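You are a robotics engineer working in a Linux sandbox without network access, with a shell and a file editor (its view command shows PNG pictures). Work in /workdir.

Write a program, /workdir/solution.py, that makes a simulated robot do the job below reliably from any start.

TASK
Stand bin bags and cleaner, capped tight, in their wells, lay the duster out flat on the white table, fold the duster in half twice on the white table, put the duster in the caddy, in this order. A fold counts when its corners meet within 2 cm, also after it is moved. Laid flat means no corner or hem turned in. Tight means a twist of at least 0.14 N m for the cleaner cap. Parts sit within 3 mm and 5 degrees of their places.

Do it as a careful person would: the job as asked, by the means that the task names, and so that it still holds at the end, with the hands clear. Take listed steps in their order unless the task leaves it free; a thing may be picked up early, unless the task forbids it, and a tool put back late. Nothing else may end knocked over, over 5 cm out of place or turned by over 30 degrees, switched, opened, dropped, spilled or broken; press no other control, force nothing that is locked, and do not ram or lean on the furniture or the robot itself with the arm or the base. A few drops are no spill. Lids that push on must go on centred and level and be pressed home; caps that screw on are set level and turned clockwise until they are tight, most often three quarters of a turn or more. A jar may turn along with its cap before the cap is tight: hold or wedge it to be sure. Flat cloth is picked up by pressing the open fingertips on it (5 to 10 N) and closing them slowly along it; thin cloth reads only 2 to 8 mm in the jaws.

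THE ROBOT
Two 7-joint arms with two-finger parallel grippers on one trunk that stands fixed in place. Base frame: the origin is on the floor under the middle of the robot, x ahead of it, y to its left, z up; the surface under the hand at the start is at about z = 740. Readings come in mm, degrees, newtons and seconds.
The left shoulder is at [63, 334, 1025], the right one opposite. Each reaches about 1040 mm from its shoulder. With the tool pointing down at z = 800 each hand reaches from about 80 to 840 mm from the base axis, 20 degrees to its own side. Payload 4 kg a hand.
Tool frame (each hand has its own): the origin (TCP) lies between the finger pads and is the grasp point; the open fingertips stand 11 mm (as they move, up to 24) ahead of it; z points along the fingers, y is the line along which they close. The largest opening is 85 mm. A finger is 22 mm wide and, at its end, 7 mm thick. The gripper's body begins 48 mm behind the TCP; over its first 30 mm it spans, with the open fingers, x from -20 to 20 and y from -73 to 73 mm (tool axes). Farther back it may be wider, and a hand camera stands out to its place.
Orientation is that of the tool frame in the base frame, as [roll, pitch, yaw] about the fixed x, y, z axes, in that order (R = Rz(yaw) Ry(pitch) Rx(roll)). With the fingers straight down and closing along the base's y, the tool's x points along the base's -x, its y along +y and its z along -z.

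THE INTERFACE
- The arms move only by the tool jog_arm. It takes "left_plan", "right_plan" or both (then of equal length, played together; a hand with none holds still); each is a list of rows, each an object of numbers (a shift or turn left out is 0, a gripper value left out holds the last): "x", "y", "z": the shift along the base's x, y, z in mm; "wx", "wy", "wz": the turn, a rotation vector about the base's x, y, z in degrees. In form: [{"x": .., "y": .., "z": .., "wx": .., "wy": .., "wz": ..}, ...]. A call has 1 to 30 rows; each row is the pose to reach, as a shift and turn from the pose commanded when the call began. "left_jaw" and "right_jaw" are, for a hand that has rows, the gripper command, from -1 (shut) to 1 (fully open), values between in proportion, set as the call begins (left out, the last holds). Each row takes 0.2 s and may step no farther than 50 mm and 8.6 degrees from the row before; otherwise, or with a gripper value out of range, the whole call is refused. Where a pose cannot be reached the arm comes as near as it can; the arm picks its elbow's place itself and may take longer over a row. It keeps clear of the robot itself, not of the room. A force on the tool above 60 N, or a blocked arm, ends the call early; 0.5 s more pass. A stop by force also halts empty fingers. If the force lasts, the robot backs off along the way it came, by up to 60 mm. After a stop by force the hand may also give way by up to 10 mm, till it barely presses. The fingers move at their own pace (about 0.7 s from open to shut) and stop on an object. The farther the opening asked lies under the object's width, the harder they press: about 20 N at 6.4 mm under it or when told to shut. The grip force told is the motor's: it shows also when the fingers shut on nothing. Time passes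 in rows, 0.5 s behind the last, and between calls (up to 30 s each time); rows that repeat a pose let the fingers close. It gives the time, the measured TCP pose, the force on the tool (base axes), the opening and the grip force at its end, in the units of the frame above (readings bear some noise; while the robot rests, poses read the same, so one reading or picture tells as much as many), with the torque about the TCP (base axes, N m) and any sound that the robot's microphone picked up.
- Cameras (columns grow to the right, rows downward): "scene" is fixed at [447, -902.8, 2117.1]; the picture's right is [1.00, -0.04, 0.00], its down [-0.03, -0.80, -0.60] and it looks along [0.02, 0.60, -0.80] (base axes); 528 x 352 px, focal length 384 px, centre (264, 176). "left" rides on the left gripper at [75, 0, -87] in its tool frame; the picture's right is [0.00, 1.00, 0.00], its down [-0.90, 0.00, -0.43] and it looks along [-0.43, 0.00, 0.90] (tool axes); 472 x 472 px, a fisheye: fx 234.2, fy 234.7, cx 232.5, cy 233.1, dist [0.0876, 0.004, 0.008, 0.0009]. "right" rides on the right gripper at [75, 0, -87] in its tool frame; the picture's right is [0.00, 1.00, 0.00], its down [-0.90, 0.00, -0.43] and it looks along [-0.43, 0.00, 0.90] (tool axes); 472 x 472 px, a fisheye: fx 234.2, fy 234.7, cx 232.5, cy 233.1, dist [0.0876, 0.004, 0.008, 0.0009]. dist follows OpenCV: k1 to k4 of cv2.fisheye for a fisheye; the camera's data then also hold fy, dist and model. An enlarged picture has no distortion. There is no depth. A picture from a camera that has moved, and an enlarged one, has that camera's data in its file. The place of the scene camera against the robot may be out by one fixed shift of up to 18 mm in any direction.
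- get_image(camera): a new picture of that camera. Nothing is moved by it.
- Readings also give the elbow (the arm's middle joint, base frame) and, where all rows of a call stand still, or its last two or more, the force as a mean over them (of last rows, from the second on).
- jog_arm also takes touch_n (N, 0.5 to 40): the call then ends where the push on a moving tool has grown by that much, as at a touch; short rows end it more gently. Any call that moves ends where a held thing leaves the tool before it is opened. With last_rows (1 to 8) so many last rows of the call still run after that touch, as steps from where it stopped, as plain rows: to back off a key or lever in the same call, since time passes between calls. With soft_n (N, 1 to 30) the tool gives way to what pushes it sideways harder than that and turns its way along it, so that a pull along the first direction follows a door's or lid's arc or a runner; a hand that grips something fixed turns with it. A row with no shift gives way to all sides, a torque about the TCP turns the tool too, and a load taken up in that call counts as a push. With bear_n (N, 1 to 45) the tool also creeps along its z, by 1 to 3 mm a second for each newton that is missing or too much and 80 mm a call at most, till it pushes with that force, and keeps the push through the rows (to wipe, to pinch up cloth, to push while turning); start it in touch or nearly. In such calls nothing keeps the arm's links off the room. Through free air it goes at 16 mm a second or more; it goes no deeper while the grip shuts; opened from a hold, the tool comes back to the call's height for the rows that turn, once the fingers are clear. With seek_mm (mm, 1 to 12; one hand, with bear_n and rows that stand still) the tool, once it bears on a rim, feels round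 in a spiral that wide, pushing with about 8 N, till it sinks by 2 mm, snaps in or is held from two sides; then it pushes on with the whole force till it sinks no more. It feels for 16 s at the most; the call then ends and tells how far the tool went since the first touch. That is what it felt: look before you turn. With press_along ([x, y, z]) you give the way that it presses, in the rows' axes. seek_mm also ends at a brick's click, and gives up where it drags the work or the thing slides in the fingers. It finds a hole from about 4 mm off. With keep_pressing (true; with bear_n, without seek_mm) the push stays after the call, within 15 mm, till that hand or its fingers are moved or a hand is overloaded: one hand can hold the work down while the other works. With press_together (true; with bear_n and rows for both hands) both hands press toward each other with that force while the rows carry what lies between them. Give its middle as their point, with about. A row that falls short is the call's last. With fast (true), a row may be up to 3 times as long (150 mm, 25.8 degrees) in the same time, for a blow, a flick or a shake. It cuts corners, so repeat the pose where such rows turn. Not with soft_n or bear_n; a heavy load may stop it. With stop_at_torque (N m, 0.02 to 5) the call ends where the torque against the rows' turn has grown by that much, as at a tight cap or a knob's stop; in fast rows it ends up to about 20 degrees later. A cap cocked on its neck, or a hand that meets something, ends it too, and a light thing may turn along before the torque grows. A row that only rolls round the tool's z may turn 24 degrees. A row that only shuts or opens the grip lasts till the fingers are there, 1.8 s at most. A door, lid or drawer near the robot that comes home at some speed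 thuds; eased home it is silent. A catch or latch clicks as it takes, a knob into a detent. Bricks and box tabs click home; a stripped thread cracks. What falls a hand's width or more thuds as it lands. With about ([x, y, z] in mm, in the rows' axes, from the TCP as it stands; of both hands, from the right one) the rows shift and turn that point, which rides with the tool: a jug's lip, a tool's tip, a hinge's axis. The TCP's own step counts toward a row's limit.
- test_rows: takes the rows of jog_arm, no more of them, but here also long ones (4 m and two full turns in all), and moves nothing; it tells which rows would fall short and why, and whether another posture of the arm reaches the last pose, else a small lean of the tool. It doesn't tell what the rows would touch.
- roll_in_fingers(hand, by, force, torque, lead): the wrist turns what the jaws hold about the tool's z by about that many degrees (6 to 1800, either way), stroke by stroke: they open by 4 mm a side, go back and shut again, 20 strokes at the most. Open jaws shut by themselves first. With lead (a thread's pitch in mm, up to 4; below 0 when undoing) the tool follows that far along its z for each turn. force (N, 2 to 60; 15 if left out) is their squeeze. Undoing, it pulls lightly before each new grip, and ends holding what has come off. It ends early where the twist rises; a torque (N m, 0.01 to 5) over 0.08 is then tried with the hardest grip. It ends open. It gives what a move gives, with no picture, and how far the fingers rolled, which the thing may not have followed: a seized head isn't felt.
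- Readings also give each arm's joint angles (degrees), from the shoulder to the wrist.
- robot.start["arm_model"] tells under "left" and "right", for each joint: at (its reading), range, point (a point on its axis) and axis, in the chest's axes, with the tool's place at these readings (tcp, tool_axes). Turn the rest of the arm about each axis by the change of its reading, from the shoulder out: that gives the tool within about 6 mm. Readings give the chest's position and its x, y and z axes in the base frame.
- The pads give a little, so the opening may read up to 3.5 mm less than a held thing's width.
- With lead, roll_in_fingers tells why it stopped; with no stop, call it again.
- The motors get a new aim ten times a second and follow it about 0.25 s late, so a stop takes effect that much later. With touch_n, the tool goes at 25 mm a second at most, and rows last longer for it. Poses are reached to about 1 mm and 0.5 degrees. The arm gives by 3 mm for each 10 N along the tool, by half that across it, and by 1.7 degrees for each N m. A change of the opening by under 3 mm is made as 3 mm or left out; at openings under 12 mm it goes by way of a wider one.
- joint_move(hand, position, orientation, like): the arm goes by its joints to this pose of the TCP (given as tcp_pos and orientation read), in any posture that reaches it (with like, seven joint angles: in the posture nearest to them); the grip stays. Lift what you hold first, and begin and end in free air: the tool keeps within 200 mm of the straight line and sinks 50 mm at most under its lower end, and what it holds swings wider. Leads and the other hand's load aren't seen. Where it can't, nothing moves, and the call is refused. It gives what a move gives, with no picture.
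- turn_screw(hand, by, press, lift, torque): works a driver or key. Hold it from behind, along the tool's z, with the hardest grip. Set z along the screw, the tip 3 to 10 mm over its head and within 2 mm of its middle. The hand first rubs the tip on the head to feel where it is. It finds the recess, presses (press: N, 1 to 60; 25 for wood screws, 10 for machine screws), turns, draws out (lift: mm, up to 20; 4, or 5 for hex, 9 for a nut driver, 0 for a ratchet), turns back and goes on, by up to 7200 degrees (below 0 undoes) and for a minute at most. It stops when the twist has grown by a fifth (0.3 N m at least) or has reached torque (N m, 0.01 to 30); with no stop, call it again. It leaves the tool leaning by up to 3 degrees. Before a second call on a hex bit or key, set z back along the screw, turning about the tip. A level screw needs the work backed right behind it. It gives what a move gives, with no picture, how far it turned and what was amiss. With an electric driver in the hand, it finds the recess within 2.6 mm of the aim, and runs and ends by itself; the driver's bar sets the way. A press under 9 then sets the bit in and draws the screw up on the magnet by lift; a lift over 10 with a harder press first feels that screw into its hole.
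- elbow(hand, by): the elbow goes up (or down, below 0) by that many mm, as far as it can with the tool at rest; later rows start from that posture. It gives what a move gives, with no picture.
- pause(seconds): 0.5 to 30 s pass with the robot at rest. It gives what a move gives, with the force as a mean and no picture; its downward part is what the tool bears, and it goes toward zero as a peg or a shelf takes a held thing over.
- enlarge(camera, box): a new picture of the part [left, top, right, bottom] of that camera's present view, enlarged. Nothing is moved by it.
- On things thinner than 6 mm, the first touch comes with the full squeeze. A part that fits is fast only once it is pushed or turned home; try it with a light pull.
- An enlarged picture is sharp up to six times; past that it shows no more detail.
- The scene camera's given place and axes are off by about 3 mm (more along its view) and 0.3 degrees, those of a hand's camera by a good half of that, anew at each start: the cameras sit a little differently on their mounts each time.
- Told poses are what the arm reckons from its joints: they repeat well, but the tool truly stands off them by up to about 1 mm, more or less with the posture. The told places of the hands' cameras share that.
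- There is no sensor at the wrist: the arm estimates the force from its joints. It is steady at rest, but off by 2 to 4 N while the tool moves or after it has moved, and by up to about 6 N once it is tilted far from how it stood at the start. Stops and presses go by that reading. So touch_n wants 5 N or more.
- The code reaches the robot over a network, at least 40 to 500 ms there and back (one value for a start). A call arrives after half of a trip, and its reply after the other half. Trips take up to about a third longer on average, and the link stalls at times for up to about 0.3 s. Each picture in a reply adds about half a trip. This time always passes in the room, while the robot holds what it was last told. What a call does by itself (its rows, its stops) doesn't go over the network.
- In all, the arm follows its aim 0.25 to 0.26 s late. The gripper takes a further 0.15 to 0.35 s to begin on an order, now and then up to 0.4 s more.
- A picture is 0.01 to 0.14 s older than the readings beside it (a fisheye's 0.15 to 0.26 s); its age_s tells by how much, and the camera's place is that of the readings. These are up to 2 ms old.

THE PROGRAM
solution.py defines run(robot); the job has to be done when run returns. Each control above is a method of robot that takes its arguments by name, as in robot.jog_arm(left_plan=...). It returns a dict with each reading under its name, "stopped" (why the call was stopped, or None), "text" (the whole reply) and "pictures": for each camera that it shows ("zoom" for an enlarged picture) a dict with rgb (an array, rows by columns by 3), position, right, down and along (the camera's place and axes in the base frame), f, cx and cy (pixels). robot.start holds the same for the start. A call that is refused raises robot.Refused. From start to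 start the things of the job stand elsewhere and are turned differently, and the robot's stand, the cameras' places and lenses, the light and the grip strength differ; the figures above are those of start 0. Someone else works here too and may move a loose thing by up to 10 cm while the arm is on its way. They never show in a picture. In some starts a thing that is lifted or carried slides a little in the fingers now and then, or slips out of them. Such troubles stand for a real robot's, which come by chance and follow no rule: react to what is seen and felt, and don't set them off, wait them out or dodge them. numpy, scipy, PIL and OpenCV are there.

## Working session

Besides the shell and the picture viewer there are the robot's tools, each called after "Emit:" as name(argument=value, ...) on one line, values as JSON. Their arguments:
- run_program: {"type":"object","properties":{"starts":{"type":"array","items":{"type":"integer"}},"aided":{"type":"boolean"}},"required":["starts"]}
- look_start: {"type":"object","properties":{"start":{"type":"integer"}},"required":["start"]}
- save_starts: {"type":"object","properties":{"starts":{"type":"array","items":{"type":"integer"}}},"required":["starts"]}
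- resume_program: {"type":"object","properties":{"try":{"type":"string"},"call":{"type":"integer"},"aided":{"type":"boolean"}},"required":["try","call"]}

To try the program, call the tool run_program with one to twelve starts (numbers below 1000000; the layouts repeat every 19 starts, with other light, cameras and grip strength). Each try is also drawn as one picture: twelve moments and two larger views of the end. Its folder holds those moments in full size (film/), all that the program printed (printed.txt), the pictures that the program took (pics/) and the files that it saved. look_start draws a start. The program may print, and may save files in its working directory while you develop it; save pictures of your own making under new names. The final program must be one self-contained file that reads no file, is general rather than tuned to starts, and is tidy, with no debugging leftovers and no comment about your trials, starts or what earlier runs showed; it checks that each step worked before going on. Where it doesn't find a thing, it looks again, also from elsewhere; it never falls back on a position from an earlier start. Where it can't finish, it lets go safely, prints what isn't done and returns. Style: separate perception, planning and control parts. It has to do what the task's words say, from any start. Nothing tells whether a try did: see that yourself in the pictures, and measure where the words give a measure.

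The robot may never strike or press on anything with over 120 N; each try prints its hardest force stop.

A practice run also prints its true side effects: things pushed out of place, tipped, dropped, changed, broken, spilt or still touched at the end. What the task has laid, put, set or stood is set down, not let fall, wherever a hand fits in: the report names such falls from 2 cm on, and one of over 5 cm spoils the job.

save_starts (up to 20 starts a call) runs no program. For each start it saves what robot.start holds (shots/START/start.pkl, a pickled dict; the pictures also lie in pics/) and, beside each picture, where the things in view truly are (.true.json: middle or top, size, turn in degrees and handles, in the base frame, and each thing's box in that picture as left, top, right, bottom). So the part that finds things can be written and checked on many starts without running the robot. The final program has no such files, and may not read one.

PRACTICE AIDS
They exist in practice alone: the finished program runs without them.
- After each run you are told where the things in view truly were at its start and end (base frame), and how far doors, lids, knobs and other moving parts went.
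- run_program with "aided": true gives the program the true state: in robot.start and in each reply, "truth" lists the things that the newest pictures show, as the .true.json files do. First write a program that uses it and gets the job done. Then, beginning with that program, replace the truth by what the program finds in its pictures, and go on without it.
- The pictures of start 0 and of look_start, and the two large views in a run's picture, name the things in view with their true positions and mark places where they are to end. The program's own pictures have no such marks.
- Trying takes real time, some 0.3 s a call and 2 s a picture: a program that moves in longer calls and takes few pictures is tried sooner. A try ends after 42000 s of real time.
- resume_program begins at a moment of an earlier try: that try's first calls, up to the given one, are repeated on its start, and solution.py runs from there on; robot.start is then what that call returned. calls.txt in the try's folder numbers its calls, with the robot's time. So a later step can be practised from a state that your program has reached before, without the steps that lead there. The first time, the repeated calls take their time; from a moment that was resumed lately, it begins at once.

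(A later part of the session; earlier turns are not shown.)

Emit:
run_program(starts=[300,301,302,303,304,305,306,307,308,309,310,311])

```text
start 300: the program ran to its end; ended at 2695 s after 1405 calls; force stops 0; side effects: none; picture: runs/109_start300/film.png
truly, at the start (base frame, mm): cleaner bottle middle [534.0, -470.0, 810.0], turned 79.0 degrees; bin bag roll middle [508.0, -242.0, 800.0], turned 61.0 degrees; cleaner cap middle [518.0, -24.0, 750.0], turned -141.0 degrees; duster middle [637.0, 404.0, 761.0], its own corners [[525.0, 452.0, 751.0], [625.0, 305.0, 745.0], [634.0, 338.0, 803.0], [678.0, 548.0, 743.0]], 32% lying open; white table top [690.0, 40.0, 740.0], turned -90.0 degrees; caddy top [670.0, -230.0, 744.0], turned -90.0 degrees; caddy middle [670.0, -270.0, 762.0], turned -90.0 degrees
truly, at the end (base frame, mm): cleaner bottle middle [720.0, -382.0, 814.0], turned -27.0 degrees; bin bag roll middle [615.0, -382.0, 804.0], turned -44.0 degrees; cleaner cap middle [720.0, -382.0, 881.0], turned 169.0 degrees; duster middle [663.0, -234.0, 757.0], its own corners [[588.0, -163.0, 754.0], [589.0, -169.0, 759.0], [590.0, -177.0, 766.0], [590.0, -173.0, 747.0]], 27% lying open; white table top [690.0, 40.0, 740.0], turned -90.0 degrees; caddy top [670.0, -230.0, 744.0], turned -90.0 degrees; caddy middle [670.0, -270.0, 762.0], turned -90.0 degrees
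Done: find the things.
Done: stand the bin bags in their well.
Done: cap the cleaner tight.
Done: stand the cleaner in its well.
The duster's corners meet within about 13 mm after the first fold.
The duster's corners meet within about 16 mm after the second fold.
Trouble: the duster's corners lie about 21 mm apart in the caddy.
The duster's corners meet within about 10 mm after the first fold.
The duster's corners meet within about 16 mm after the second fold.
Trouble: the duster's corners lie about 20 mm apart in the caddy.
The duster's corners meet within about 14 mm after the first fold.
The duster's corners meet within about 11 mm after the second fold.
The duster's corners meet within about 14 mm in the caddy.
The duster's corners meet within about 4 mm at the creased end.
Done: lay the duster out, fold it twice and put it in the caddy.
Done: see that bin bags and cleaner still stand in their wells.

start 301: the program ran to its end; ended at 1180 s after 660 calls; force stops 0; side effects: none; picture: runs/109_start301/film.png
truly, at the start (base frame, mm): cleaner bottle middle [455.0, -404.0, 810.0], turned 114.0 degrees; bin bag roll middle [440.0, -482.0, 800.0], turned -100.0 degrees; cleaner cap middle [469.0, -298.0, 750.0], turned 47.0 degrees; duster middle [671.0, 268.0, 761.0], its own corners [[555.0, 311.0, 751.0], [660.0, 168.0, 745.0], [661.0, 194.0, 791.0], [730.0, 407.0, 743.0]], 32% lying open; white table top [690.0, -10.0, 740.0], turned -90.0 degrees; caddy top [670.0, -280.0, 744.0], turned -90.0 degrees; caddy middle [670.0, -320.0, 762.0], turned -90.0 degrees
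truly, at the end (base frame, mm): cleaner bottle middle [721.0, -432.0, 814.0], turned -3.0 degrees; bin bag roll middle [616.0, -432.0, 804.0], turned -118.0 degrees; cleaner cap middle [721.0, -432.0, 881.0], turned 11.0 degrees; duster middle [667.0, -286.0, 757.0], its own corners [[588.0, -221.0, 752.0], [593.0, -218.0, 765.0], [589.0, -231.0, 767.0], [594.0, -229.0, 747.0]], 27% lying open; white table top [690.0, -10.0, 740.0], turned -90.0 degrees; caddy top [670.0, -280.0, 744.0], turned -90.0 degrees; caddy middle [670.0, -320.0, 762.0], turned -90.0 degrees
Done: find the things.
Trouble: the bin bag roll is not between the fingers.
Done: stand the bin bags in their well.
Done: cap the cleaner tight.
Done: stand the cleaner in its well.
Trouble: the hands did not get over the duster.
Trouble: the hands did not get over the duster.
Trouble: the hands did not get over the duster.
Trouble: the hands did not get over the duster.
The duster's corners meet within about 5 mm after the first fold.
The duster's corners meet within about 14 mm after the second fold.
The duster's corners meet within about 16 mm in the caddy.
The duster's corners meet within about 5 mm at the creased end.
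Done: lay the duster out, fold it twice and put it in the caddy.
Done: see that bin bags and cleaner still stand in their wells.

start 302: the program ran to its end; ended at 1225 s after 610 calls; force stops 0; side effects: none; picture: runs/109_start302/film.png
truly, at the start (base frame, mm): cleaner bottle middle [335.0, -302.0, 810.0], turned 12.0 degrees; bin bag roll middle [339.0, -447.0, 800.0], turned 56.0 degrees; cleaner cap middle [339.0, -373.0, 750.0], turned -52.0 degrees; duster middle [461.0, 337.0, 761.0], its own corners [[360.0, 269.0, 757.0], [476.0, 253.0, 748.0], [480.0, 304.0, 792.0], [456.0, 489.0, 743.0]], 31% lying open; white table top [540.0, 40.0, 740.0], turned -90.0 degrees; caddy top [520.0, -230.0, 744.0], turned -90.0 degrees; caddy middle [520.0, -270.0, 762.0], turned -90.0 degrees
truly, at the end (base frame, mm): cleaner bottle middle [570.0, -382.0, 814.0], turned -125.0 degrees; bin bag roll middle [465.0, -381.0, 804.0], turned -4.0 degrees; cleaner cap middle [570.0, -382.0, 881.0], turned -113.0 degrees; duster middle [515.0, -234.0, 757.0], its own corners [[438.0, -165.0, 755.0], [441.0, -166.0, 760.0], [441.0, -176.0, 766.0], [444.0, -177.0, 748.0]], 27% lying open; white table top [540.0, 40.0, 740.0], turned -90.0 degrees; caddy top [520.0, -230.0, 744.0], turned -90.0 degrees; caddy middle [520.0, -270.0, 762.0], turned -90.0 degrees; order thirteen bag middle [660.0, -700.0, 868.0], turned -87.0 degrees; rag middle [470.0, -729.0, 752.0], its own corners [[425.0, -664.0, 743.0], [420.0, -675.0, 749.0], [398.0, -680.0, 743.0], [412.0, -669.0, 758.0]], 31% lying open
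truly, parts that move: door lever turns from 0 (shut) to 40 (open) degrees: -0 at the start, -0 to -0 on the way, -0 at the end
Done: find the things.
Done: stand the bin bags in their well.
Done: cap the cleaner tight.
Done: stand the cleaner in its well.
Trouble: the duster is not between the fingers.
The duster's corners meet within about 8 mm after the first fold.
The duster's corners meet within about 17 mm after the second fold.
The duster's corners meet within about 14 mm in the caddy.
The duster's corners meet within about 2 mm at the creased end.
Done: lay the duster out, fold it twice and put it in the caddy.
Done: see that bin bags and cleaner still stand in their wells.

start 303: the program ran to its end; ended at 878 s after 478 calls; force stops 0; side effects: none; picture: runs/109_start303/film.png
truly, at the start (base frame, mm): cleaner bottle middle [392.0, -294.0, 810.0], turned 120.0 degrees; bin bag roll middle [402.0, -70.0, 800.0], turned -179.0 degrees; cleaner cap middle [363.0, -468.0, 750.0], turned -158.0 degrees; duster middle [605.0, 330.0, 758.0], its own corners [[485.0, 289.0, 763.0], [594.0, 242.0, 748.0], [757.0, 300.0, 753.0], [633.0, 481.0, 743.0]], 39% lying open; white table top [590.0, 40.0, 740.0], turned -90.0 degrees; caddy top [570.0, -230.0, 744.0], turned -90.0 degrees; caddy middle [570.0, -270.0, 762.0], turned -90.0 degrees
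truly, at the end (base frame, mm): cleaner bottle middle [620.0, -381.0, 814.0], turned -18.0 degrees; bin bag roll middle [516.0, -382.0, 804.0], turned 62.0 degrees; cleaner cap middle [620.0, -381.0, 881.0], turned 179.0 degrees; duster middle [566.0, -230.0, 757.0], its own corners [[490.0, -164.0, 760.0], [493.0, -170.0, 749.0], [491.0, -176.0, 773.0], [490.0, -165.0, 767.0]], 27% lying open; white table top [590.0, 40.0, 740.0], turned -90.0 degrees; caddy top [570.0, -230.0, 744.0], turned -90.0 degrees; caddy middle [570.0, -270.0, 762.0], turned -90.0 degrees
Done: find the things.
Done: stand the bin bags in their well.
Done: cap the cleaner tight.
Done: stand the cleaner in its well.
The duster's corners meet within about 5 mm after the first fold.
The duster's corners meet within about 10 mm after the second fold.
The duster's corners meet within about 16 mm in the caddy.
The duster's corners meet within about 8 mm at the creased end.
Done: lay the duster out, fold it twice and put it in the caddy.
Done: see that bin bags and cleaner still stand in their wells.

start 304: the program ran to its end; ended at 3496 s after 1800 calls; force stops 0; side effects: none; picture: runs/109_start304/film.png
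truly, at the start (base frame, mm): cleaner bottle middle [416.0, -391.0, 810.0], turned 164.0 degrees; bin bag roll middle [462.0, -20.0, 800.0], turned -177.0 degrees; cleaner cap middle [428.0, -115.0, 750.0], turned 123.0 degrees; duster middle [631.0, 436.0, 761.0], its own corners [[515.0, 394.0, 761.0], [624.0, 346.0, 748.0], [640.0, 396.0, 794.0], [670.0, 582.0, 743.0]], 31% lying open; white table top [640.0, 90.0, 740.0], turned -90.0 degrees; caddy top [620.0, -180.0, 744.0], turned -90.0 degrees; caddy middle [620.0, -220.0, 762.0], turned -90.0 degrees
truly, at the end (base frame, mm): cleaner bottle middle [670.0, -332.0, 814.0], turned 27.0 degrees; bin bag roll middle [566.0, -332.0, 804.0], turned 48.0 degrees; cleaner cap middle [670.0, -332.0, 881.0], turned 42.0 degrees; duster middle [618.0, -183.0, 757.0], its own corners [[544.0, -112.0, 758.0], [544.0, -123.0, 747.0], [550.0, -123.0, 777.0], [546.0, -114.0, 769.0]], 27% lying open; white table top [640.0, 90.0, 740.0], turned -90.0 degrees; caddy top [620.0, -180.0, 744.0], turned -90.0 degrees; caddy middle [620.0, -220.0, 762.0], turned -90.0 degrees; rag middle [570.0, -679.0, 752.0], its own corners [[525.0, -614.0, 743.0], [520.0, -625.0, 749.0], [498.0, -630.0, 743.0], [512.0, -619.0, 758.0]], 31% lying open
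Done: find the things.
Done: stand the bin bags in their well.
Done: cap the cleaner tight.
Done: stand the cleaner in its well.
Trouble: the duster's corners lie about 17 mm apart after the first fold.
The duster's corners meet within about 7 mm after the first fold.
Trouble: the duster's corners lie about 20 mm apart after the second fold.
Trouble: the duster's corners lie about 14 mm apart after the first fold.
The duster's corners meet within about 6 mm after the first fold.
The duster's corners meet within about 17 mm after the second fold.
Trouble: the duster's corners lie about 21 mm apart in the caddy.
The duster's corners meet within about 6 mm after the first fold.
The duster's corners meet within about 19 mm after the second fold.
Trouble: the duster's corners lie about 20 mm apart in the caddy.
The duster's corners meet within about 12 mm after the first fold.
The duster's corners meet within about 13 mm after the second fold.
The duster's corners meet within about 15 mm in the caddy.
The duster's corners meet within about 9 mm at the creased end.
Done: lay the duster out, fold it twice and put it in the caddy.
Done: see that bin bags and cleaner still stand in their wells.

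start 305: the program ran to its end; ended at 1586 s after 798 calls; force stops 0; side effects: none; picture: runs/109_start305/film.png
truly, at the start (base frame, mm): cleaner bottle middle [336.0, -506.0, 810.0], turned 162.0 degrees; bin bag roll middle [316.0, -121.0, 800.0], turned 118.0 degrees; cleaner cap middle [328.0, -226.0, 750.0], turned -66.0 degrees; duster middle [457.0, 269.0, 761.0], its own corners [[342.0, 227.0, 769.0], [453.0, 182.0, 748.0], [472.0, 230.0, 788.0], [485.0, 421.0, 743.0]], 31% lying open; white table top [540.0, -60.0, 740.0], turned -90.0 degrees; caddy top [520.0, -330.0, 744.0], turned -90.0 degrees; rag middle [471.0, -829.0, 752.0], its own corners [[425.0, -764.0, 743.0], [420.0, -775.0, 749.0], [398.0, -780.0, 743.0], [413.0, -769.0, 758.0]], 31% lying open; order thirteen bag middle [660.0, -800.0, 868.0], turned -87.0 degrees; order fifteen bag middle [660.0, -925.0, 868.0], turned -85.0 degrees
truly, at the end (base frame, mm): cleaner bottle middle [571.0, -481.0, 814.0], turned 40.0 degrees; bin bag roll middle [465.0, -483.0, 804.0], turned -17.0 degrees; cleaner cap middle [571.0, -481.0, 881.0], turned -116.0 degrees; duster middle [517.0, -333.0, 756.0], its own corners [[438.0, -268.0, 758.0], [442.0, -267.0, 765.0], [444.0, -275.0, 769.0], [438.0, -281.0, 747.0]], 27% lying open; white table top [540.0, -60.0, 740.0], turned -90.0 degrees; caddy top [520.0, -330.0, 744.0], turned -90.0 degrees; caddy middle [520.0, -370.0, 762.0], turned -90.0 degrees
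truly, parts that move: door lever turns from 0 (shut) to 40 (open) degrees: -0 at the start, -0 to -0 on the way, -0 at the end
Done: find the things.
Done: stand the bin bags in their well.
Done: cap the cleaner tight.
Done: stand the cleaner in its well.
The duster's corners meet within about 6 mm after the first fold.
The duster's corners meet within about 15 mm after the second fold.
Trouble: the duster's corners lie about 22 mm apart in the caddy.
The duster's corners meet within about 13 mm after the first fold.
The duster's corners meet within about 18 mm after the second fold.
The duster's corners meet within about 13 mm in the caddy.
The duster's corners meet within about 11 mm at the creased end.
Done: lay the duster out, fold it twice and put it in the caddy.
Done: see that bin bags and cleaner still stand in their wells.

start 306: the program ran to its end; ended at 2218 s after 1127 calls; force stops 0; side effects: none; picture: runs/109_start306/film.png
truly, at the start (base frame, mm): cleaner bottle middle [352.0, -329.0, 810.0], turned -67.0 degrees; bin bag roll middle [315.0, -453.0, 800.0], turned 58.0 degrees; cleaner cap middle [359.0, -180.0, 750.0], turned 40.0 degrees; duster middle [439.0, 294.0, 760.0], its own corners [[356.0, 382.0, 752.0], [387.0, 206.0, 746.0], [419.0, 232.0, 792.0], [533.0, 408.0, 743.0]], 34% lying open; white table top [540.0, 40.0, 740.0], turned -90.0 degrees; caddy top [520.0, -230.0, 744.0], turned -90.0 degrees; caddy middle [520.0, -270.0, 762.0], turned -90.0 degrees
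truly, at the end (base frame, mm): cleaner bottle middle [571.0, -382.0, 814.0], turned 158.0 degrees; bin bag roll middle [465.0, -382.0, 804.0], turned -1.0 degrees; cleaner cap middle [571.0, -382.0, 881.0], turned -7.0 degrees; duster middle [520.0, -231.0, 759.0], its own corners [[446.0, -173.0, 772.0], [441.0, -170.0, 761.0], [436.0, -179.0, 758.0], [443.0, -181.0, 747.0]], 26% lying open; white table top [540.0, 40.0, 740.0], turned -90.0 degrees; caddy top [520.0, -230.0, 744.0], turned -90.0 degrees; caddy middle [520.0, -270.0, 762.0], turned -90.0 degrees; order thirteen bag middle [660.0, -700.0, 868.0], turned -87.0 degrees; rag middle [470.0, -729.0, 752.0], its own corners [[425.0, -664.0, 743.0], [420.0, -676.0, 749.0], [398.0, -681.0, 743.0], [412.0, -669.0, 758.0]], 31% lying open
truly, parts that move: door lever turns from 0 (shut) to 40 (open) degrees: -0 at the start, -0 to -0 on the way, -0 at the end
Done: find the things.
Done: stand the bin bags in their well.
Done: cap the cleaner tight.
Done: stand the cleaner in its well.
The duster's corners meet within about 13 mm after the first fold.
The duster's corners meet within about 15 mm after the second fold.
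Trouble: the duster's corners lie about 19 mm apart in the caddy.
The duster's corners meet within about 5 mm after the first fold.
The duster's corners meet within about 11 mm after the second fold.
The duster's corners meet within about 11 mm in the caddy.
The duster's corners meet within about 6 mm at the creased end.
Done: lay the duster out, fold it twice and put it in the caddy.
Done: see that bin bags and cleaner still stand in their wells.

start 307: the program ran to its end; ended at 975 s after 516 calls; force stops 0; side effects: none; picture: runs/109_start307/film.png
truly, at the start (base frame, mm): cleaner bottle middle [306.0, -490.0, 810.0], turned -30.0 degrees; bin bag roll middle [300.0, -104.0, 800.0], turned 133.0 degrees; cleaner cap middle [272.0, -233.0, 750.0], turned 137.0 degrees; duster middle [369.0, 335.0, 761.0], its own corners [[269.0, 266.0, 758.0], [385.0, 249.0, 749.0], [390.0, 304.0, 790.0], [366.0, 487.0, 743.0]], 32% lying open; white table top [490.0, 40.0, 740.0], turned -90.0 degrees; caddy top [470.0, -230.0, 744.0], turned -90.0 degrees; caddy middle [470.0, -270.0, 762.0], turned -90.0 degrees
truly, at the end (base frame, mm): cleaner bottle middle [521.0, -382.0, 814.0], turned -166.0 degrees; bin bag roll middle [415.0, -382.0, 804.0], turned -2.0 degrees; cleaner cap middle [521.0, -382.0, 881.0], turned 56.0 degrees; duster middle [469.0, -231.0, 757.0], its own corners [[394.0, -173.0, 769.0], [395.0, -176.0, 747.0], [394.0, -166.0, 750.0], [395.0, -164.0, 761.0]], 27% lying open; white table top [490.0, 40.0, 740.0], turned -90.0 degrees; caddy top [470.0, -230.0, 744.0], turned -90.0 degrees; caddy middle [470.0, -270.0, 762.0], turned -90.0 degrees; order thirteen bag middle [610.0, -700.0, 868.0], turned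 -87.0 degrees; rag middle [420.0, -729.0, 752.0], its own corners [[375.0, -664.0, 743.0], [370.0, -675.0, 749.0], [348.0, -680.0, 743.0], [362.0, -669.0, 758.0]], 31% lying open
truly, parts that move: door lever turns from 0 (shut) to 40 (open) degrees: -0 at the start, -0 to -0 on the way, -0 at the end
Done: find the things.
Done: stand the bin bags in their well.
Done: cap the cleaner tight.
Done: stand the cleaner in its well.
Trouble: the duster is not between the fingers.
The duster's corners meet within about 8 mm after the first fold.
The duster's corners meet within about 15 mm after the second fold.
The duster's corners meet within about 13 mm in the caddy.
The duster's corners meet within about 8 mm at the creased end.
Done: lay the duster out, fold it twice and put it in the caddy.
Done: see that bin bags and cleaner still stand in their wells.

start 308: the program ran to its end; ended at 5282 s after 2948 calls; force stops 0; side effects: none; picture: runs/109_start308/film.png
truly, at the start (base frame, mm): cleaner bottle middle [441.0, -301.0, 810.0], turned -83.0 degrees; bin bag roll middle [455.0, -72.0, 800.0], turned -163.0 degrees; cleaner cap middle [479.0, -211.0, 750.0], turned 174.0 degrees; duster middle [691.0, 376.0, 760.0], its own corners [[586.0, 439.0, 751.0], [661.0, 276.0, 745.0], [685.0, 309.0, 791.0], [766.0, 504.0, 743.0]], 33% lying open; white table top [690.0, 40.0, 740.0], turned -90.0 degrees; caddy top [670.0, -230.0, 744.0], turned -90.0 degrees; caddy middle [670.0, -270.0, 762.0], turned -90.0 degrees
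truly, at the end (base frame, mm): cleaner bottle middle [720.0, -382.0, 814.0], turned 156.0 degrees; bin bag roll middle [615.0, -382.0, 804.0], turned 78.0 degrees; cleaner cap middle [720.0, -382.0, 881.0], turned 123.0 degrees; duster middle [671.0, -232.0, 757.0], its own corners [[592.0, -178.0, 747.0], [591.0, -173.0, 752.0], [597.0, -166.0, 759.0], [593.0, -176.0, 768.0]], 26% lying open; white table top [690.0, 40.0, 740.0], turned -90.0 degrees; caddy top [670.0, -230.0, 744.0], turned -90.0 degrees; caddy middle [670.0, -270.0, 762.0], turned -90.0 degrees
Done: find the things.
Done: stand the bin bags in their well.
Done: cap the cleaner tight.
Done: stand the cleaner in its well.
The duster's corners meet within about 9 mm after the first fold.
Trouble: the duster's corners lie about 21 mm apart after the second fold.
The duster's corners meet within about 8 mm after the first fold.
The duster's corners meet within about 14 mm after the second fold.
Trouble: the duster's corners lie about 19 mm apart in the caddy.
The duster's corners meet within about 6 mm after the first fold.
The duster's corners meet within about 16 mm after the second fold.
Trouble: the duster's corners lie about 21 mm apart in the caddy.
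The duster's corners meet within about 9 mm after the first fold.
Trouble: the duster's corners lie about 20 mm apart after the second fold.
Trouble: the duster is not between the fingers.
Trouble: the duster did not come to lie flat.
Trouble: the duster's corners lie about 15 mm apart after the first fold.
The duster's corners meet within about 5 mm after the first fold.
The duster's corners meet within about 16 mm after the second fold.
The duster's corners meet within about 14 mm in the caddy.
The duster's corners meet within about 12 mm at the creased end.
Done: lay the duster out, fold it twice and put it in the caddy.
Done: see that bin bags and cleaner still stand in their wells.

start 309: the program ran to its end; ended at 175 s after 125 calls; force stops 0; side effects: cleaner on the floor; picture: runs/109_start309/film.png
truly, at the start (base frame, mm): cleaner bottle middle [438.0, -538.0, 810.0], turned -85.0 degrees; bin bag roll middle [459.0, -315.0, 800.0], turned -133.0 degrees; cleaner cap middle [410.0, -117.0, 750.0], turned -6.0 degrees; duster middle [590.0, 292.0, 761.0], its own corners [[483.0, 233.0, 760.0], [598.0, 205.0, 748.0], [610.0, 256.0, 786.0], [594.0, 445.0, 743.0]], 31% lying open; white table top [640.0, -60.0, 740.0], turned -90.0 degrees; caddy top [620.0, -330.0, 744.0], turned -90.0 degrees; caddy middle [620.0, -370.0, 762.0], turned -90.0 degrees
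truly, at the end (base frame, mm): cleaner bottle middle [-982.0, -923.0, 25.0], turned -151.0 degrees; bin bag roll middle [565.0, -481.0, 804.0], turned 137.0 degrees; cleaner cap middle [410.0, -117.0, 750.0], turned -6.0 degrees; duster middle [590.0, 292.0, 761.0], its own corners [[483.0, 233.0, 760.0], [598.0, 205.0, 748.0], [610.0, 256.0, 786.0], [594.0, 445.0, 743.0]], 31% lying open; white table top [640.0, -60.0, 740.0], turned -90.0 degrees; caddy top [620.0, -330.0, 744.0], turned -90.0 degrees; caddy middle [620.0, -370.0, 762.0], turned -90.0 degrees
Done: find the things.
Done: stand the bin bags in their well.
Trouble: the cleaner bottle is not between the fingers.
Trouble: the cleaner bottle was not found on the table.
Stopped, since the cleaner bottle was not found on the table. Not done: cap the cleaner tight; stand the cleaner in its well; lay the duster out, fold it twice and put it in the caddy; see that bin bags and cleaner still stand in their wells.

start 310: the program ran to its end; ended at 1484 s after 792 calls; force stops 1, the hardest at 102 N; side effects: none; picture: runs/109_start310/film.png
truly, at the start (base frame, mm): cleaner bottle middle [465.0, -279.0, 810.0], turned -141.0 degrees; bin bag roll middle [503.0, -60.0, 800.0], turned 11.0 degrees; cleaner cap middle [614.0, -504.0, 750.0], turned 117.0 degrees; duster middle [602.0, 275.0, 761.0], its own corners [[485.0, 328.0, 746.0], [567.0, 188.0, 746.0], [575.0, 216.0, 805.0], [674.0, 410.0, 745.0]], 32% lying open; white table top [690.0, 40.0, 740.0], turned -90.0 degrees; caddy top [670.0, -230.0, 744.0], turned -90.0 degrees; caddy middle [670.0, -270.0, 762.0], turned -90.0 degrees
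truly, at the end (base frame, mm): cleaner bottle middle [720.0, -382.0, 814.0], turned -131.0 degrees; bin bag roll middle [615.0, -382.0, 804.0], turned -114.0 degrees; cleaner cap middle [720.0, -382.0, 881.0], turned -167.0 degrees; duster middle [667.0, -232.0, 758.0], its own corners [[594.0, -173.0, 770.0], [592.0, -175.0, 747.0], [592.0, -162.0, 750.0], [590.0, -172.0, 761.0]], 26% lying open; white table top [690.0, 40.0, 740.0], turned -90.0 degrees; caddy top [670.0, -230.0, 744.0], turned -90.0 degrees; caddy middle [670.0, -270.0, 762.0], turned -90.0 degrees
Done: find the things.
Done: stand the bin bags in their well.
Trouble: the fingers did not close on the cleaner cap.
Trouble: the cleaner cap is not between the fingers.
Trouble: the bottle is not where it was set down.
Done: cap the cleaner tight.
Done: stand the cleaner in its well.
The duster's corners meet within about 10 mm after the first fold.
The duster's corners meet within about 13 mm after the second fold.
The duster's corners meet within about 14 mm in the caddy.
The duster's corners meet within about 9 mm at the creased end.
Done: lay the duster out, fold it twice and put it in the caddy.
Done: see that bin bags and cleaner still stand in their wells.

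start 311: the program ran to its end; ended at 1043 s after 554 calls; force stops 0; side effects: none; picture: runs/109_start311/film.png
truly, at the start (base frame, mm): cleaner bottle middle [335.0, -418.0, 810.0], turned -114.0 degrees; bin bag roll middle [321.0, -544.0, 800.0], turned -122.0 degrees; cleaner cap middle [288.0, -191.0, 750.0], turned 10.0 degrees; duster middle [534.0, 286.0, 759.0], its own corners [[409.0, 329.0, 746.0], [502.0, 195.0, 746.0], [526.0, 220.0, 791.0], [599.0, 426.0, 743.0]], 33% lying open; white table top [540.0, -60.0, 740.0], turned -90.0 degrees; caddy top [520.0, -330.0, 744.0], turned -90.0 degrees; caddy middle [520.0, -370.0, 762.0], turned -90.0 degrees
truly, at the end (base frame, mm): cleaner bottle middle [569.0, -482.0, 814.0], turned 120.0 degrees; bin bag roll middle [465.0, -481.0, 804.0], turned -168.0 degrees; cleaner cap middle [569.0, -482.0, 881.0], turned -90.0 degrees; duster middle [520.0, -331.0, 758.0], its own corners [[442.0, -268.0, 748.0], [439.0, -271.0, 756.0], [441.0, -274.0, 764.0], [444.0, -283.0, 747.0]], 26% lying open; white table top [540.0, -60.0, 740.0], turned -90.0 degrees; caddy top [520.0, -330.0, 744.0], turned -90.0 degrees; caddy middle [520.0, -370.0, 762.0], turned -90.0 degrees
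Done: find the things.
Done: stand the bin bags in their well.
Done: cap the cleaner tight.
Done: stand the cleaner in its well.
The duster's corners meet within about 12 mm after the first fold.
The duster's corners meet within about 17 mm after the second fold.
The duster's corners meet within about 12 mm in the caddy.
The duster's corners meet within about 1 mm at the creased end.
Done: lay the duster out, fold it twice and put it in the caddy.
Done: see that bin bags and cleaner still stand in their wells.
```

```bash
cd /workdir; cmp solution.py tmp/cand_109.py && echo same; ls runs/109_start309 runs/109_start309/film; sed -n 50,80p runs/109_start309/calls.txt | cut -c1-260
```

```text
same
runs/109_start309:
calls.txt
film
film.png
pics
printed.txt
solution.py

runs/109_start309/film:
00_0s.png
01_15s.png
02_33s.png
03_54s.png
04_66s.png
05_78s.png
06_93s.png
07_104s.png
08_117s.png
09_141s.png
10_160s.png
11_175s.png
50 82.5 s jog_arm
51 86.1 s jog_arm
52 86.1 s enlarge
53 87.9 s jog_arm
54 88.0 s get_image
55 88.1 s enlarge
56 90.6 s jog_arm
57 90.6 s enlarge
58 93.1 s jog_arm
59 93.8 s jog_arm
60 94.6 s jog_arm
61 95.3 s jog_arm
62 98.8 s jog_arm
63 101.1 s jog_arm
64 102.9 s jog_arm
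65 104.2 s jog_arm
66 105.4 s jog_arm
67 108.3 s jog_arm
68 108.4 s enlarge
69 108.5 s enlarge
70 110.5 s jog_arm
71 110.5 s enlarge
72 110.6 s enlarge
73 112.6 s jog_arm
74 112.7 s enlarge
75 112.8 s enlarge
76 114.8 s jog_arm
77 114.8 s enlarge
78 114.9 s enlarge
79 117.2 s jog_arm
80 117.3 s enlarge
```

View /workdir/runs/109_start309/film.png

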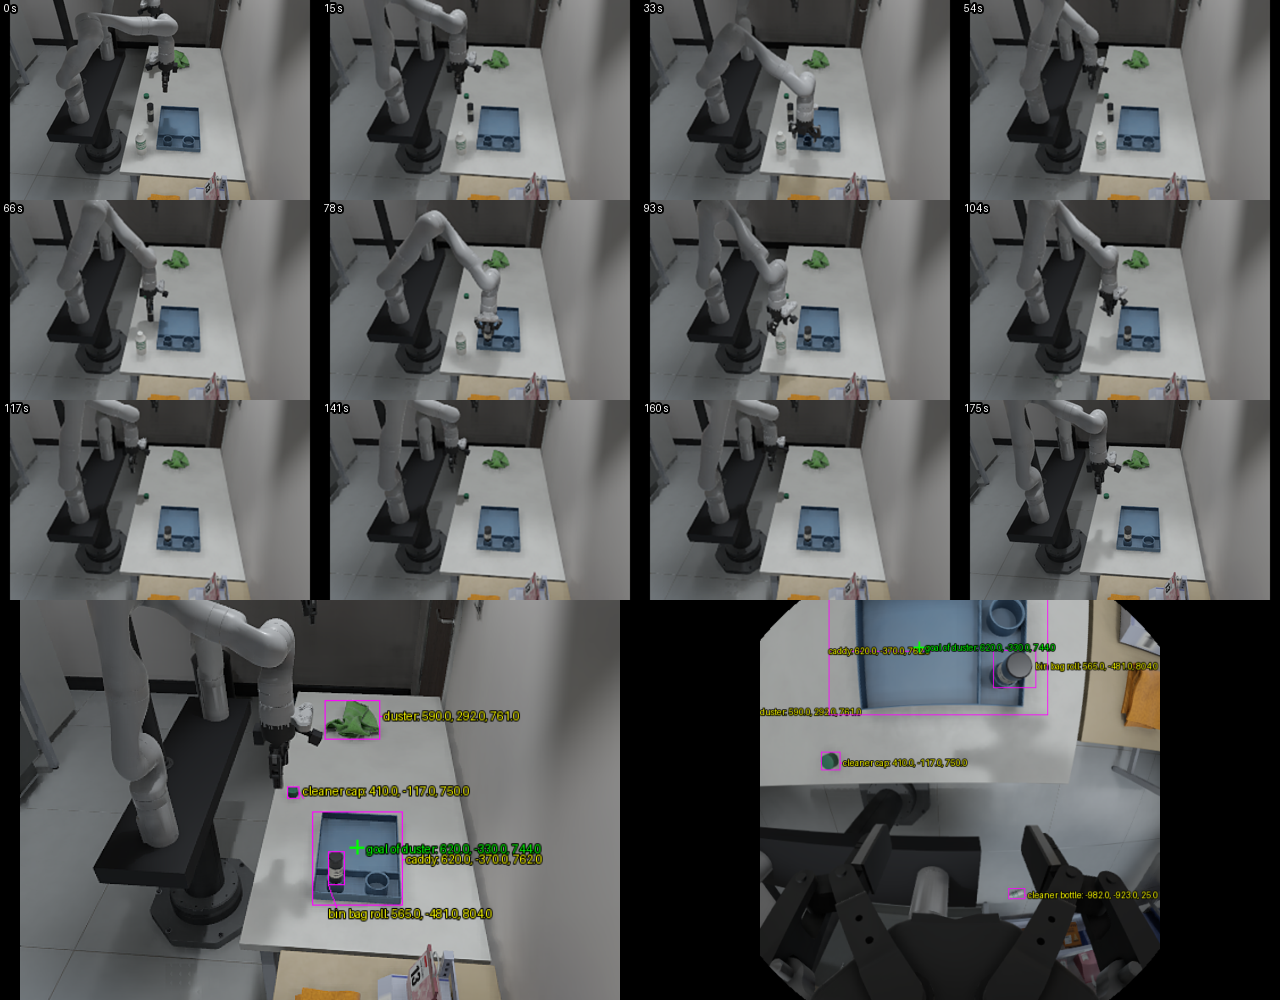

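```bash
cd /workdir; grep -n -i "force\|stop" runs/109_start310/calls.txt | cut -c1-260 | head -20; head -c 1500 runs/109_start310/calls.txt; cat src/e_planning.py
```

```text
1 7.5 s joint_move
2 14.7 s joint_move
3 17.0 s jog_arm
4 17.1 s get_image
5 18.8 s jog_arm
6 18.9 s get_image
7 21.1 s jog_arm
8 23.6 s jog_arm
9 23.7 s get_image
10 24.0 s enlarge
11 28.1 s jog_arm
12 28.3 s enlarge
13 34.6 s jog_arm
14 34.8 s enlarge
15 38.7 s jog_arm
16 38.8 s enlarge
17 39.1 s enlarge
18 41.3 s jog_arm
19 41.5 s enlarge
20 41.7 s enlarge
21 43.9 s jog_arm
22 44.1 s enlarge
23 44.4 s enlarge
24 46.5 s jog_arm
25 46.7 s enlarge
26 47.0 s enlarge
27 50.0 s jog_arm
28 50.2 s enlarge
29 53.3 s jog_arm
30 53.4 s enlarge
31 57.5 s jog_arm
32 57.6 s enlarge
33 61.7 s jog_arm
34 61.9 s enlarge
35 64.4 s jog_arm
36 65.3 s jog_arm
37 66.1 s jog_arm
38 67.0 s jog_arm
39 70.0 s jog_arm
40 71.9 s jog_arm
41 76.6 s jog_arm
42 76.8 s enlarge
43 78.8 s jog_arm
44 79.7 s jog_arm
45 80.6 s jog_arm
46 81.5 s jog_arm
47 85.7 s jog_arm
48 87.0 s jog_arm
49 88.9 s jog_arm
50 90.5 s jog_arm
51 94.2 s jog_arm
52 94.4 s enlarge
53 96.4 s jog_arm
54 96.6 s get_image
55 96.9 s enlarge
56 99.4 s jog_arm
57 99.5 s enlarge
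58 101.8 s jog_arm
59 102.6 s jog_arm
60 103.5 s jog_arm
61 104.4 s jog_arm
62 108.0 s jog_arm
63 109.9 s jog_arm
64 113.0 s jog_arm
65 113.9 s jog_arm
66 114.8 s jog_arm
67 115.7 s jog_arm
68 117.3 s jog_arm
69 118.7 s jog_arm
70 120.6 s jog_arm
71 122.0 s jog_arm
72 126.0 s jog_arm
73 126.1 s enlarge
74 126.5 s enlarge
75 130.5 s jog_arm
76 131.3 s jog_arm
77 132.3 s jog_arm
78 133.2 s jog_arm
79 135.0 s jog_arm
80 136.9 s jog_arm
81 138.6 s jog_arm
82 140.7 s jog

# ======================================================================
# Planning
# ======================================================================

SHOULDERS = {"left": vec(60, 330, 1025), "right": vec(60, -330, 1025)}
UPPER_ARM, FOREARM, WRIST_TO_TCP = 421.0, 314.0, 310.0
CAMERA_ON_TOOL = vec(75, 0, -87)


def other(hand):
    return HANDS[hand == "left"]


def outward(hand, point):
    return unit(np.asarray(point)[:2] - SHOULDERS[hand][:2])


def easy_yaw(hand, point):
    """The yaw at which the last wrist joint is in the middle of its range."""
    return 180 + heading(outward(hand, point))


def yaw_closing_along(hand, point, line, then_turn=0.0):
    """The yaw that shuts the fingers along `line` and leaves the wrist room for a later turn."""
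    middle = easy_yaw(hand, point) - then_turn / 2
    return middle + wrap(heading(line) - 90 - middle, 180)


def comfortable(hand, pose):
    """Whether the arm, elbow up, reaches the pose with its elbow and wrist clear of their ends."""
    along = pose.axes[:, 2]
    reach = pose.point - WRIST_TO_TCP * along - SHOULDERS[hand]
    span = norm(reach)
    if not 278 < span < 724:
        return False
    pitch = (math.atan2(reach[2], norm(reach[:2]))
             - math.acos((FOREARM ** 2 + span ** 2 - UPPER_ARM ** 2) / (2 * FOREARM * span)))
    forearm = np.append(unit(reach[:2]) * math.cos(pitch), math.sin(pitch))
    return forearm @ along > math.cos(math.radians(108))


def within_reach(hand, pose):
    """The pose, leaning as little as it must for the arm to reach it."""
    out = outward(hand, pose.point)
    near = norm(pose.point[:2] - SHOULDERS[hand][:2]) < 300 and pose.point[2] < 900
    for extra in range(80):
        leaning = replace(pose, lean=pose.lean + out * (-extra if near else extra))
        if comfortable(hand, leaning):
            return leaning
    return pose


def strain(hand, pose):
    """How much more than the pose asks the hand has to lean to get there."""
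    reached = within_reach(hand, pose)
    return norm(reached.lean - pose.lean) if comfortable(hand, reached) else 90.0


def tips_ahead(opening):
    return float(np.interp(opening, (20, 32, 45, 60, 70, 85), (24, 23.3, 22, 19, 16.5, 11)))


def tips_pose(hand, tips, yaw, lean=(0, 0), opening=0.0):
    """The pose that has the middle of the fingertips at `tips`."""
    pose = Pose(tips, yaw, vec(*lean))
    lean = within_reach(hand, pose.backed(tips_ahead(opening))).lean
    return replace(pose, lean=lean).backed(tips_ahead(opening))


def viewing_pose(hand, target, distance, yaw=180.0):
    """A pose whose camera sees `target` from `distance` above, well clear of the fingers."""
    pose = Pose(np.asarray(target, float), yaw)
    for _ in range(4):
        point = target - pose.axes @ (CAMERA_ON_TOOL + vec(0, 0, distance))
        pose = within_reach(hand, Pose(point, yaw, pose.lean * 0.5))
    return pose


def overhead_pose(hand, target, distance):
    """A viewing pose with the camera turned to the robot's side of the hand if the target is near the shoulder."""
    near = norm(target[:2] - SHOULDERS[hand][:2]) < 330
    return viewing_pose(hand, target, distance, easy_yaw(hand, target) + 140 if near else 180.0)


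def slanting_pose(hand, target, way, distance):
    """A pose whose camera looks at `target` along the heading `way`, halfway between level and straight down."""
    easy = easy_yaw(hand, target)
    pose = Pose(target, easy + wrap(way - easy), direction(way) * 45)
    return replace(pose, point=target - pose.axes @ (CAMERA_ON_TOOL + vec(0, 0, distance)))


def rows_needed(start, end, step):
    return math.ceil(max(norm(end.point - start.point) / step, norm(turn_between(start.axes, end.axes)) / 8,
                         abs(end.yaw - start.yaw) / 8, 0.1) - 1e-6)


def plan_rows(starts, goals, steps):
    """Poses, one list a hand and all equally long, that run through the goals in even steps."""
    rows = {hand: [pose] for hand, pose in starts.items()}

    def parts(ends, step):
        begins = {hand: rows[hand][-1] for hand in ends}
        count = max(rows_needed(begins[hand], end, step) for hand, end in ends.items())
        return [{hand: begins[hand].toward(end, (i + 1) / count) for hand, end in ends.items()} for i in range(count)]

    def reachable(poses):
        return {hand: within_reach(hand, pose) for hand, pose in poses.items()}

    for index, step in enumerate(steps):
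        for part in parts(reachable({hand: way[min(index, len(way) - 1)] for hand, way in goals.items()}), step):
            for row in parts(reachable(part), 49):
                for hand, pose in row.items():
                    rows[hand].append(pose)
    return rows


@dataclass(frozen=True)
class Hold:
    """How a thing is held from above: how far its foot hangs below the TCP, and how wide it is there."""
    thing: Round
    hang: float
    width: float


HOLDS = {hold.thing: hold for hold in (Hold(ROLL, 98, 36), Hold(BOTTLE, 102, 50), Hold(CAP, 26, 34),
                                       Hold(CAPPED, 150, 34))}


def side_hold(top):
    """The left hand's pose round a standing bottle, its camera uppermost and clear of the cap."""
    return Pose(at_height(top + vec(0, 3, 0), TABLE_Z + 40), 90.0, vec(0, -75))


def hand_outline(opening):
    """Points on the outside of the hand, in its tool frame."""
    half = opening / 2
    parts = [((-11, 11), (-half - 14, half + 14), (-24, 0)),
             ((-20, 20), (-half - 32, half + 32), (20, 50)),
             ((-20, 20), (-70, -35, 35, 70), (60, 90)),
             ((-55, 0, 50, 100), (-17, 17), (85, 120)),
             ((-40, 0, 40, 80), (-48, 0, 48), (145,))]
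    return np.array([(x, y, -behind) for xs, ys, behinds in parts for x in xs for y in ys for behind in behinds])


def clearance(pose, opening, standing, caddy):
    """How near the hand comes to the caddy and to the things, given as {thing: middle of its top}."""
    points = pose.point + hand_outline(opening) @ pose.axes.T
    gaps = [np.hypot(caddy.gap(points), np.maximum(points[:, 2] - WELL_RIM_Z, 0))]
    for thing, top in standing.items():
        aside = np.linalg.norm(points[:, :2] - top[:2], axis=1) - thing.radius
        gaps.append(np.hypot(np.maximum(aside, 0), np.maximum(points[:, 2] - top[2] - 4, 0)))
    return float(np.min(gaps))


def clearest_grasp(hand, point, opening, standing, caddy):
    """The upright pose at the point that keeps the hand clear with the least turn of the wrist."""
    poses = [Pose(point, 180.0 + turn) for turn in range(-135, 136, 15)]
    return max(poses, key=lambda pose: min(clearance(pose, opening, standing, caddy), 25)
               - abs(pose.yaw - easy_yaw(hand, point)) / 40)


def low_way(start, end, load, standing, caddy):
    """Poses from one pose straight to another that take the hand and its load just over what is on the way."""
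    foot = [np.append(direction(angle) * load.thing.radius * share, load.hang)
            for angle in range(0, 360, 30) for share in (0.5, 1)]
    outline = np.vstack([hand_outline(load.width), foot])
    poses = [start.toward(end, share).at(0) for share in np.linspace(0, 1, 4 * rows_needed(start, end, 30) + 1)]
    parts = np.array([pose.point + outline @ pose.axes.T for pose in poses])
    under = np.where(caddy.gap(parts) < 15, WELL_RIM_Z, TABLE_Z)
    for thing, top in standing.items():
        near = np.linalg.norm(parts[..., :2] - top[:2], axis=-1) < thing.radius + 25
        under[near] = np.maximum(under[near], top[2] + 15)
    needed = ndimage.maximum_filter1d((under - parts[..., 2]).max(1) + 20, 9)[::4]
    heights = np.concatenate([start.point[2:], needed, end.point[2:]])
    heights = np.minimum(np.maximum.accumulate(heights), np.maximum.accumulate(heights[::-1])[::-1])
    return [pose.at(height) for pose, height in zip(poses[::4], heights[1:])] + [end]


def fallen_grip(thing, middle, axis, caddy):
    """How far along and aside of a lying thing's middle the fingers have most room between the caddy's walls."""
    def worth(grip):
        along, aside = grip
        swept = [middle[:2] + axis[:2] * (along + edge) + left_of(axis) * offset
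                 for edge, side in product((-11, 11), (1, -1))
                 for offset in np.linspace(side * thing.radius, side * (thing.radius + 19) + aside, 12)]
        return np.minimum(caddy.room(swept), 3).mean() - abs(along) / 400 - abs(aside) / 120

    return max(product(np.linspace(-0.3, 0.3, 5) * thing.height, (-10, -5, 0, 5, 10)), key=worth)


def tipping_site(table, caddy, standing):
    """The place on the table where the right hand has most room to lean to both sides over a fallen thing."""
    def room(spot):
        poses = [Pose(at_height(spot + vec(0, aside), TABLE_Z + 27), yaw, vec(0, lean)).backed(back)
                 for aside, yaw, lean, back in product((-30, 30), (90, 270), range(-45, 46, 15), (12, 40, 70))]
        return min(min(clearance(pose, 70, standing, caddy), 20) - strain("right", pose) / 4 for pose in poses)

    spots = [vec(x, caddy.middle[1] + y) for y in range(300, -121, -60)
             for x in (max(table.low[0] + 110, 420), table.low[0] + 80)]
    return max((spot for spot in spots if caddy.gap(spot) > 70), key=room)


def free_spot(wanted, table, caddy, standing):
    """The place on the table nearest to `wanted` that leaves the hand and its camera room."""
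    spots = wanted + np.mgrid[-200:201:10, -200:201:10].reshape(2, -1).T
    free = table.holds(spots, 60) & (caddy.gap(spots) > 70)
    for top in standing.values():
        free &= np.linalg.norm(spots - top[:2], axis=1) > 140
    return spots[np.argmin(np.linalg.norm(spots - wanted, axis=1) + 1e4 * ~free)]
```

```bash
cd /workdir; sed -n 72,175p runs/109_start310/calls.txt | awk '{printf "%s:%s:%s  ", $1,$2,substr($4,1,3)}'; echo; ls runs/109_start310/pics | grep png | sed -n 20,70p | tr '\n' ' '; cat dev/stub.sh; cat dev/build.sh; ls dev
```

```text
72:126.0:jog  73:126.1:enl  74:126.5:enl  75:130.5:jog  76:131.3:jog  77:132.3:jog  78:133.2:jog  79:135.0:jog  80:136.9:jog  81:138.6:jog  82:140.7:jog  83:144.5:jog  84:144.7:enl  85:148.0:jog  86:148.2:enl  87:151.2:jog  88:151.4:enl  89:151.6:enl  90:153.8:jog  91:154.0:enl  92:154.3:enl  93:156.5:jog  94:156.7:enl  95:156.9:enl  96:159.1:jog  97:159.3:enl  98:159.6:enl  99:164.5:jog  100:164.7:enl  101:165.0:enl  102:167.8:jog  103:168.7:jog  104:170.6:jog  105:172.4:jog  106:177.1:jog  107:178.8:jog  108:180.1:jog  109:184.4:jog  110:184.6:enl  111:184.8:enl  112:187.0:jog  113:187.2:enl  114:187.5:enl  115:189.7:jog  116:189.8:enl  117:190.1:enl  118:192.3:jog  119:192.5:enl  120:192.7:enl  121:196.1:jog  122:196.2:enl  123:198.7:jog  124:198.9:enl  125:202.3:jog  126:202.5:enl  127:207.8:jog  128:208.0:enl  129:210.4:jog  130:211.7:jog  131:214.0:jog  132:215.7:jog  133:218.0:jog  134:221.0:jog  135:222.9:jog  136:228.0:jog  137:230.9:jog  138:232.6:jog  139:235.0:jog  140:239.1:jog  141:239.3:enl  142:243.9:jog  143:246.9:jog  144:248.7:jog  145:252.2:jog  146:255.2:jog  147:256.6:jog  148:259.1:jog  149:263.7:joi  150:266.6:jog  151:266.8:enl  152:267.2:enl  153:271.9:jog  154:275.0:jog  155:276.8:jog  156:278.1:jog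  157:280.9:jog  158:282.4:jog  159:284.8:jog  160:291.5:jog  161:296.6:jog  162:299.4:jog  163:301.3:jog  164:305.0:jog  165:307.7:jog  166:309.6:jog  167:312.0:jog  168:316.3:jog  169:319.1:jog  170:321.0:jog  171:324.5:jog  172:327.4:jog  173:328.9:jog  174:331.9:jog  175:337.4:joi  
040_zoom.png 043_zoom.png 053_zoom.png 065_zoom.png 067_right.png 068_zoom.png 071_zoom.png 090_zoom.png 091_zoom.png 103_zoom.png 106_zoom.png 108_zoom.png 109_zoom.png 111_zoom.png 112_zoom.png 115_zoom.png 116_zoom.png 118_zoom.png 119_zoom.png 121_zoom.png 122_zoom.png 133_zoom.png 134_zoom.png 137_zoom.png 138_zoom.png 140_zoom.png 141_zoom.png 143_zoom.png 144_zoom.png 146_zoom.png 149_zoom.png 151_zoom.png 153_zoom.png 169_zoom.png 181_zoom.png 182_zoom.png 211_zoom.png 212_zoom.png 221_zoom.png 223_zoom.png 225_zoom.png 226_zoom.png 228_zoom.png 229_zoom.png 231_zoom.png 232_zoom.png 234_zoom.png 235_zoom.png 238_zoom.png 240_zoom.png 242_zoom.png cd /workdir; printf "import sys; sys.path.insert(0,'/workdir/dev')\nfrom exp6 import run\n" > solution.py
cd /workdir; cat src/*.py > solution.py; python3 -m pyflakes solution.py 2>/dev/null; python3 -c "import solution"; wc -l solution.py
__pycache__
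batch.sh
batch2.py
build.sh
calib.py
common.py
devrig.py
dropsum.sh
ed.py
evo.py
exp1.py
exp2.py
exp3.py
exp4.py
exp5.py
exp6.py
feats.py
flips.py
flips2.py
gates.py
head.py
heights.py
job.py
last.sh
lastn.sh
lib.py
looks.py
mont.py
packs.py
par.py
pinches.py
policy.py
sheet.py
sides.py
stereo.py
stub.sh
trays.py
viz.py
```

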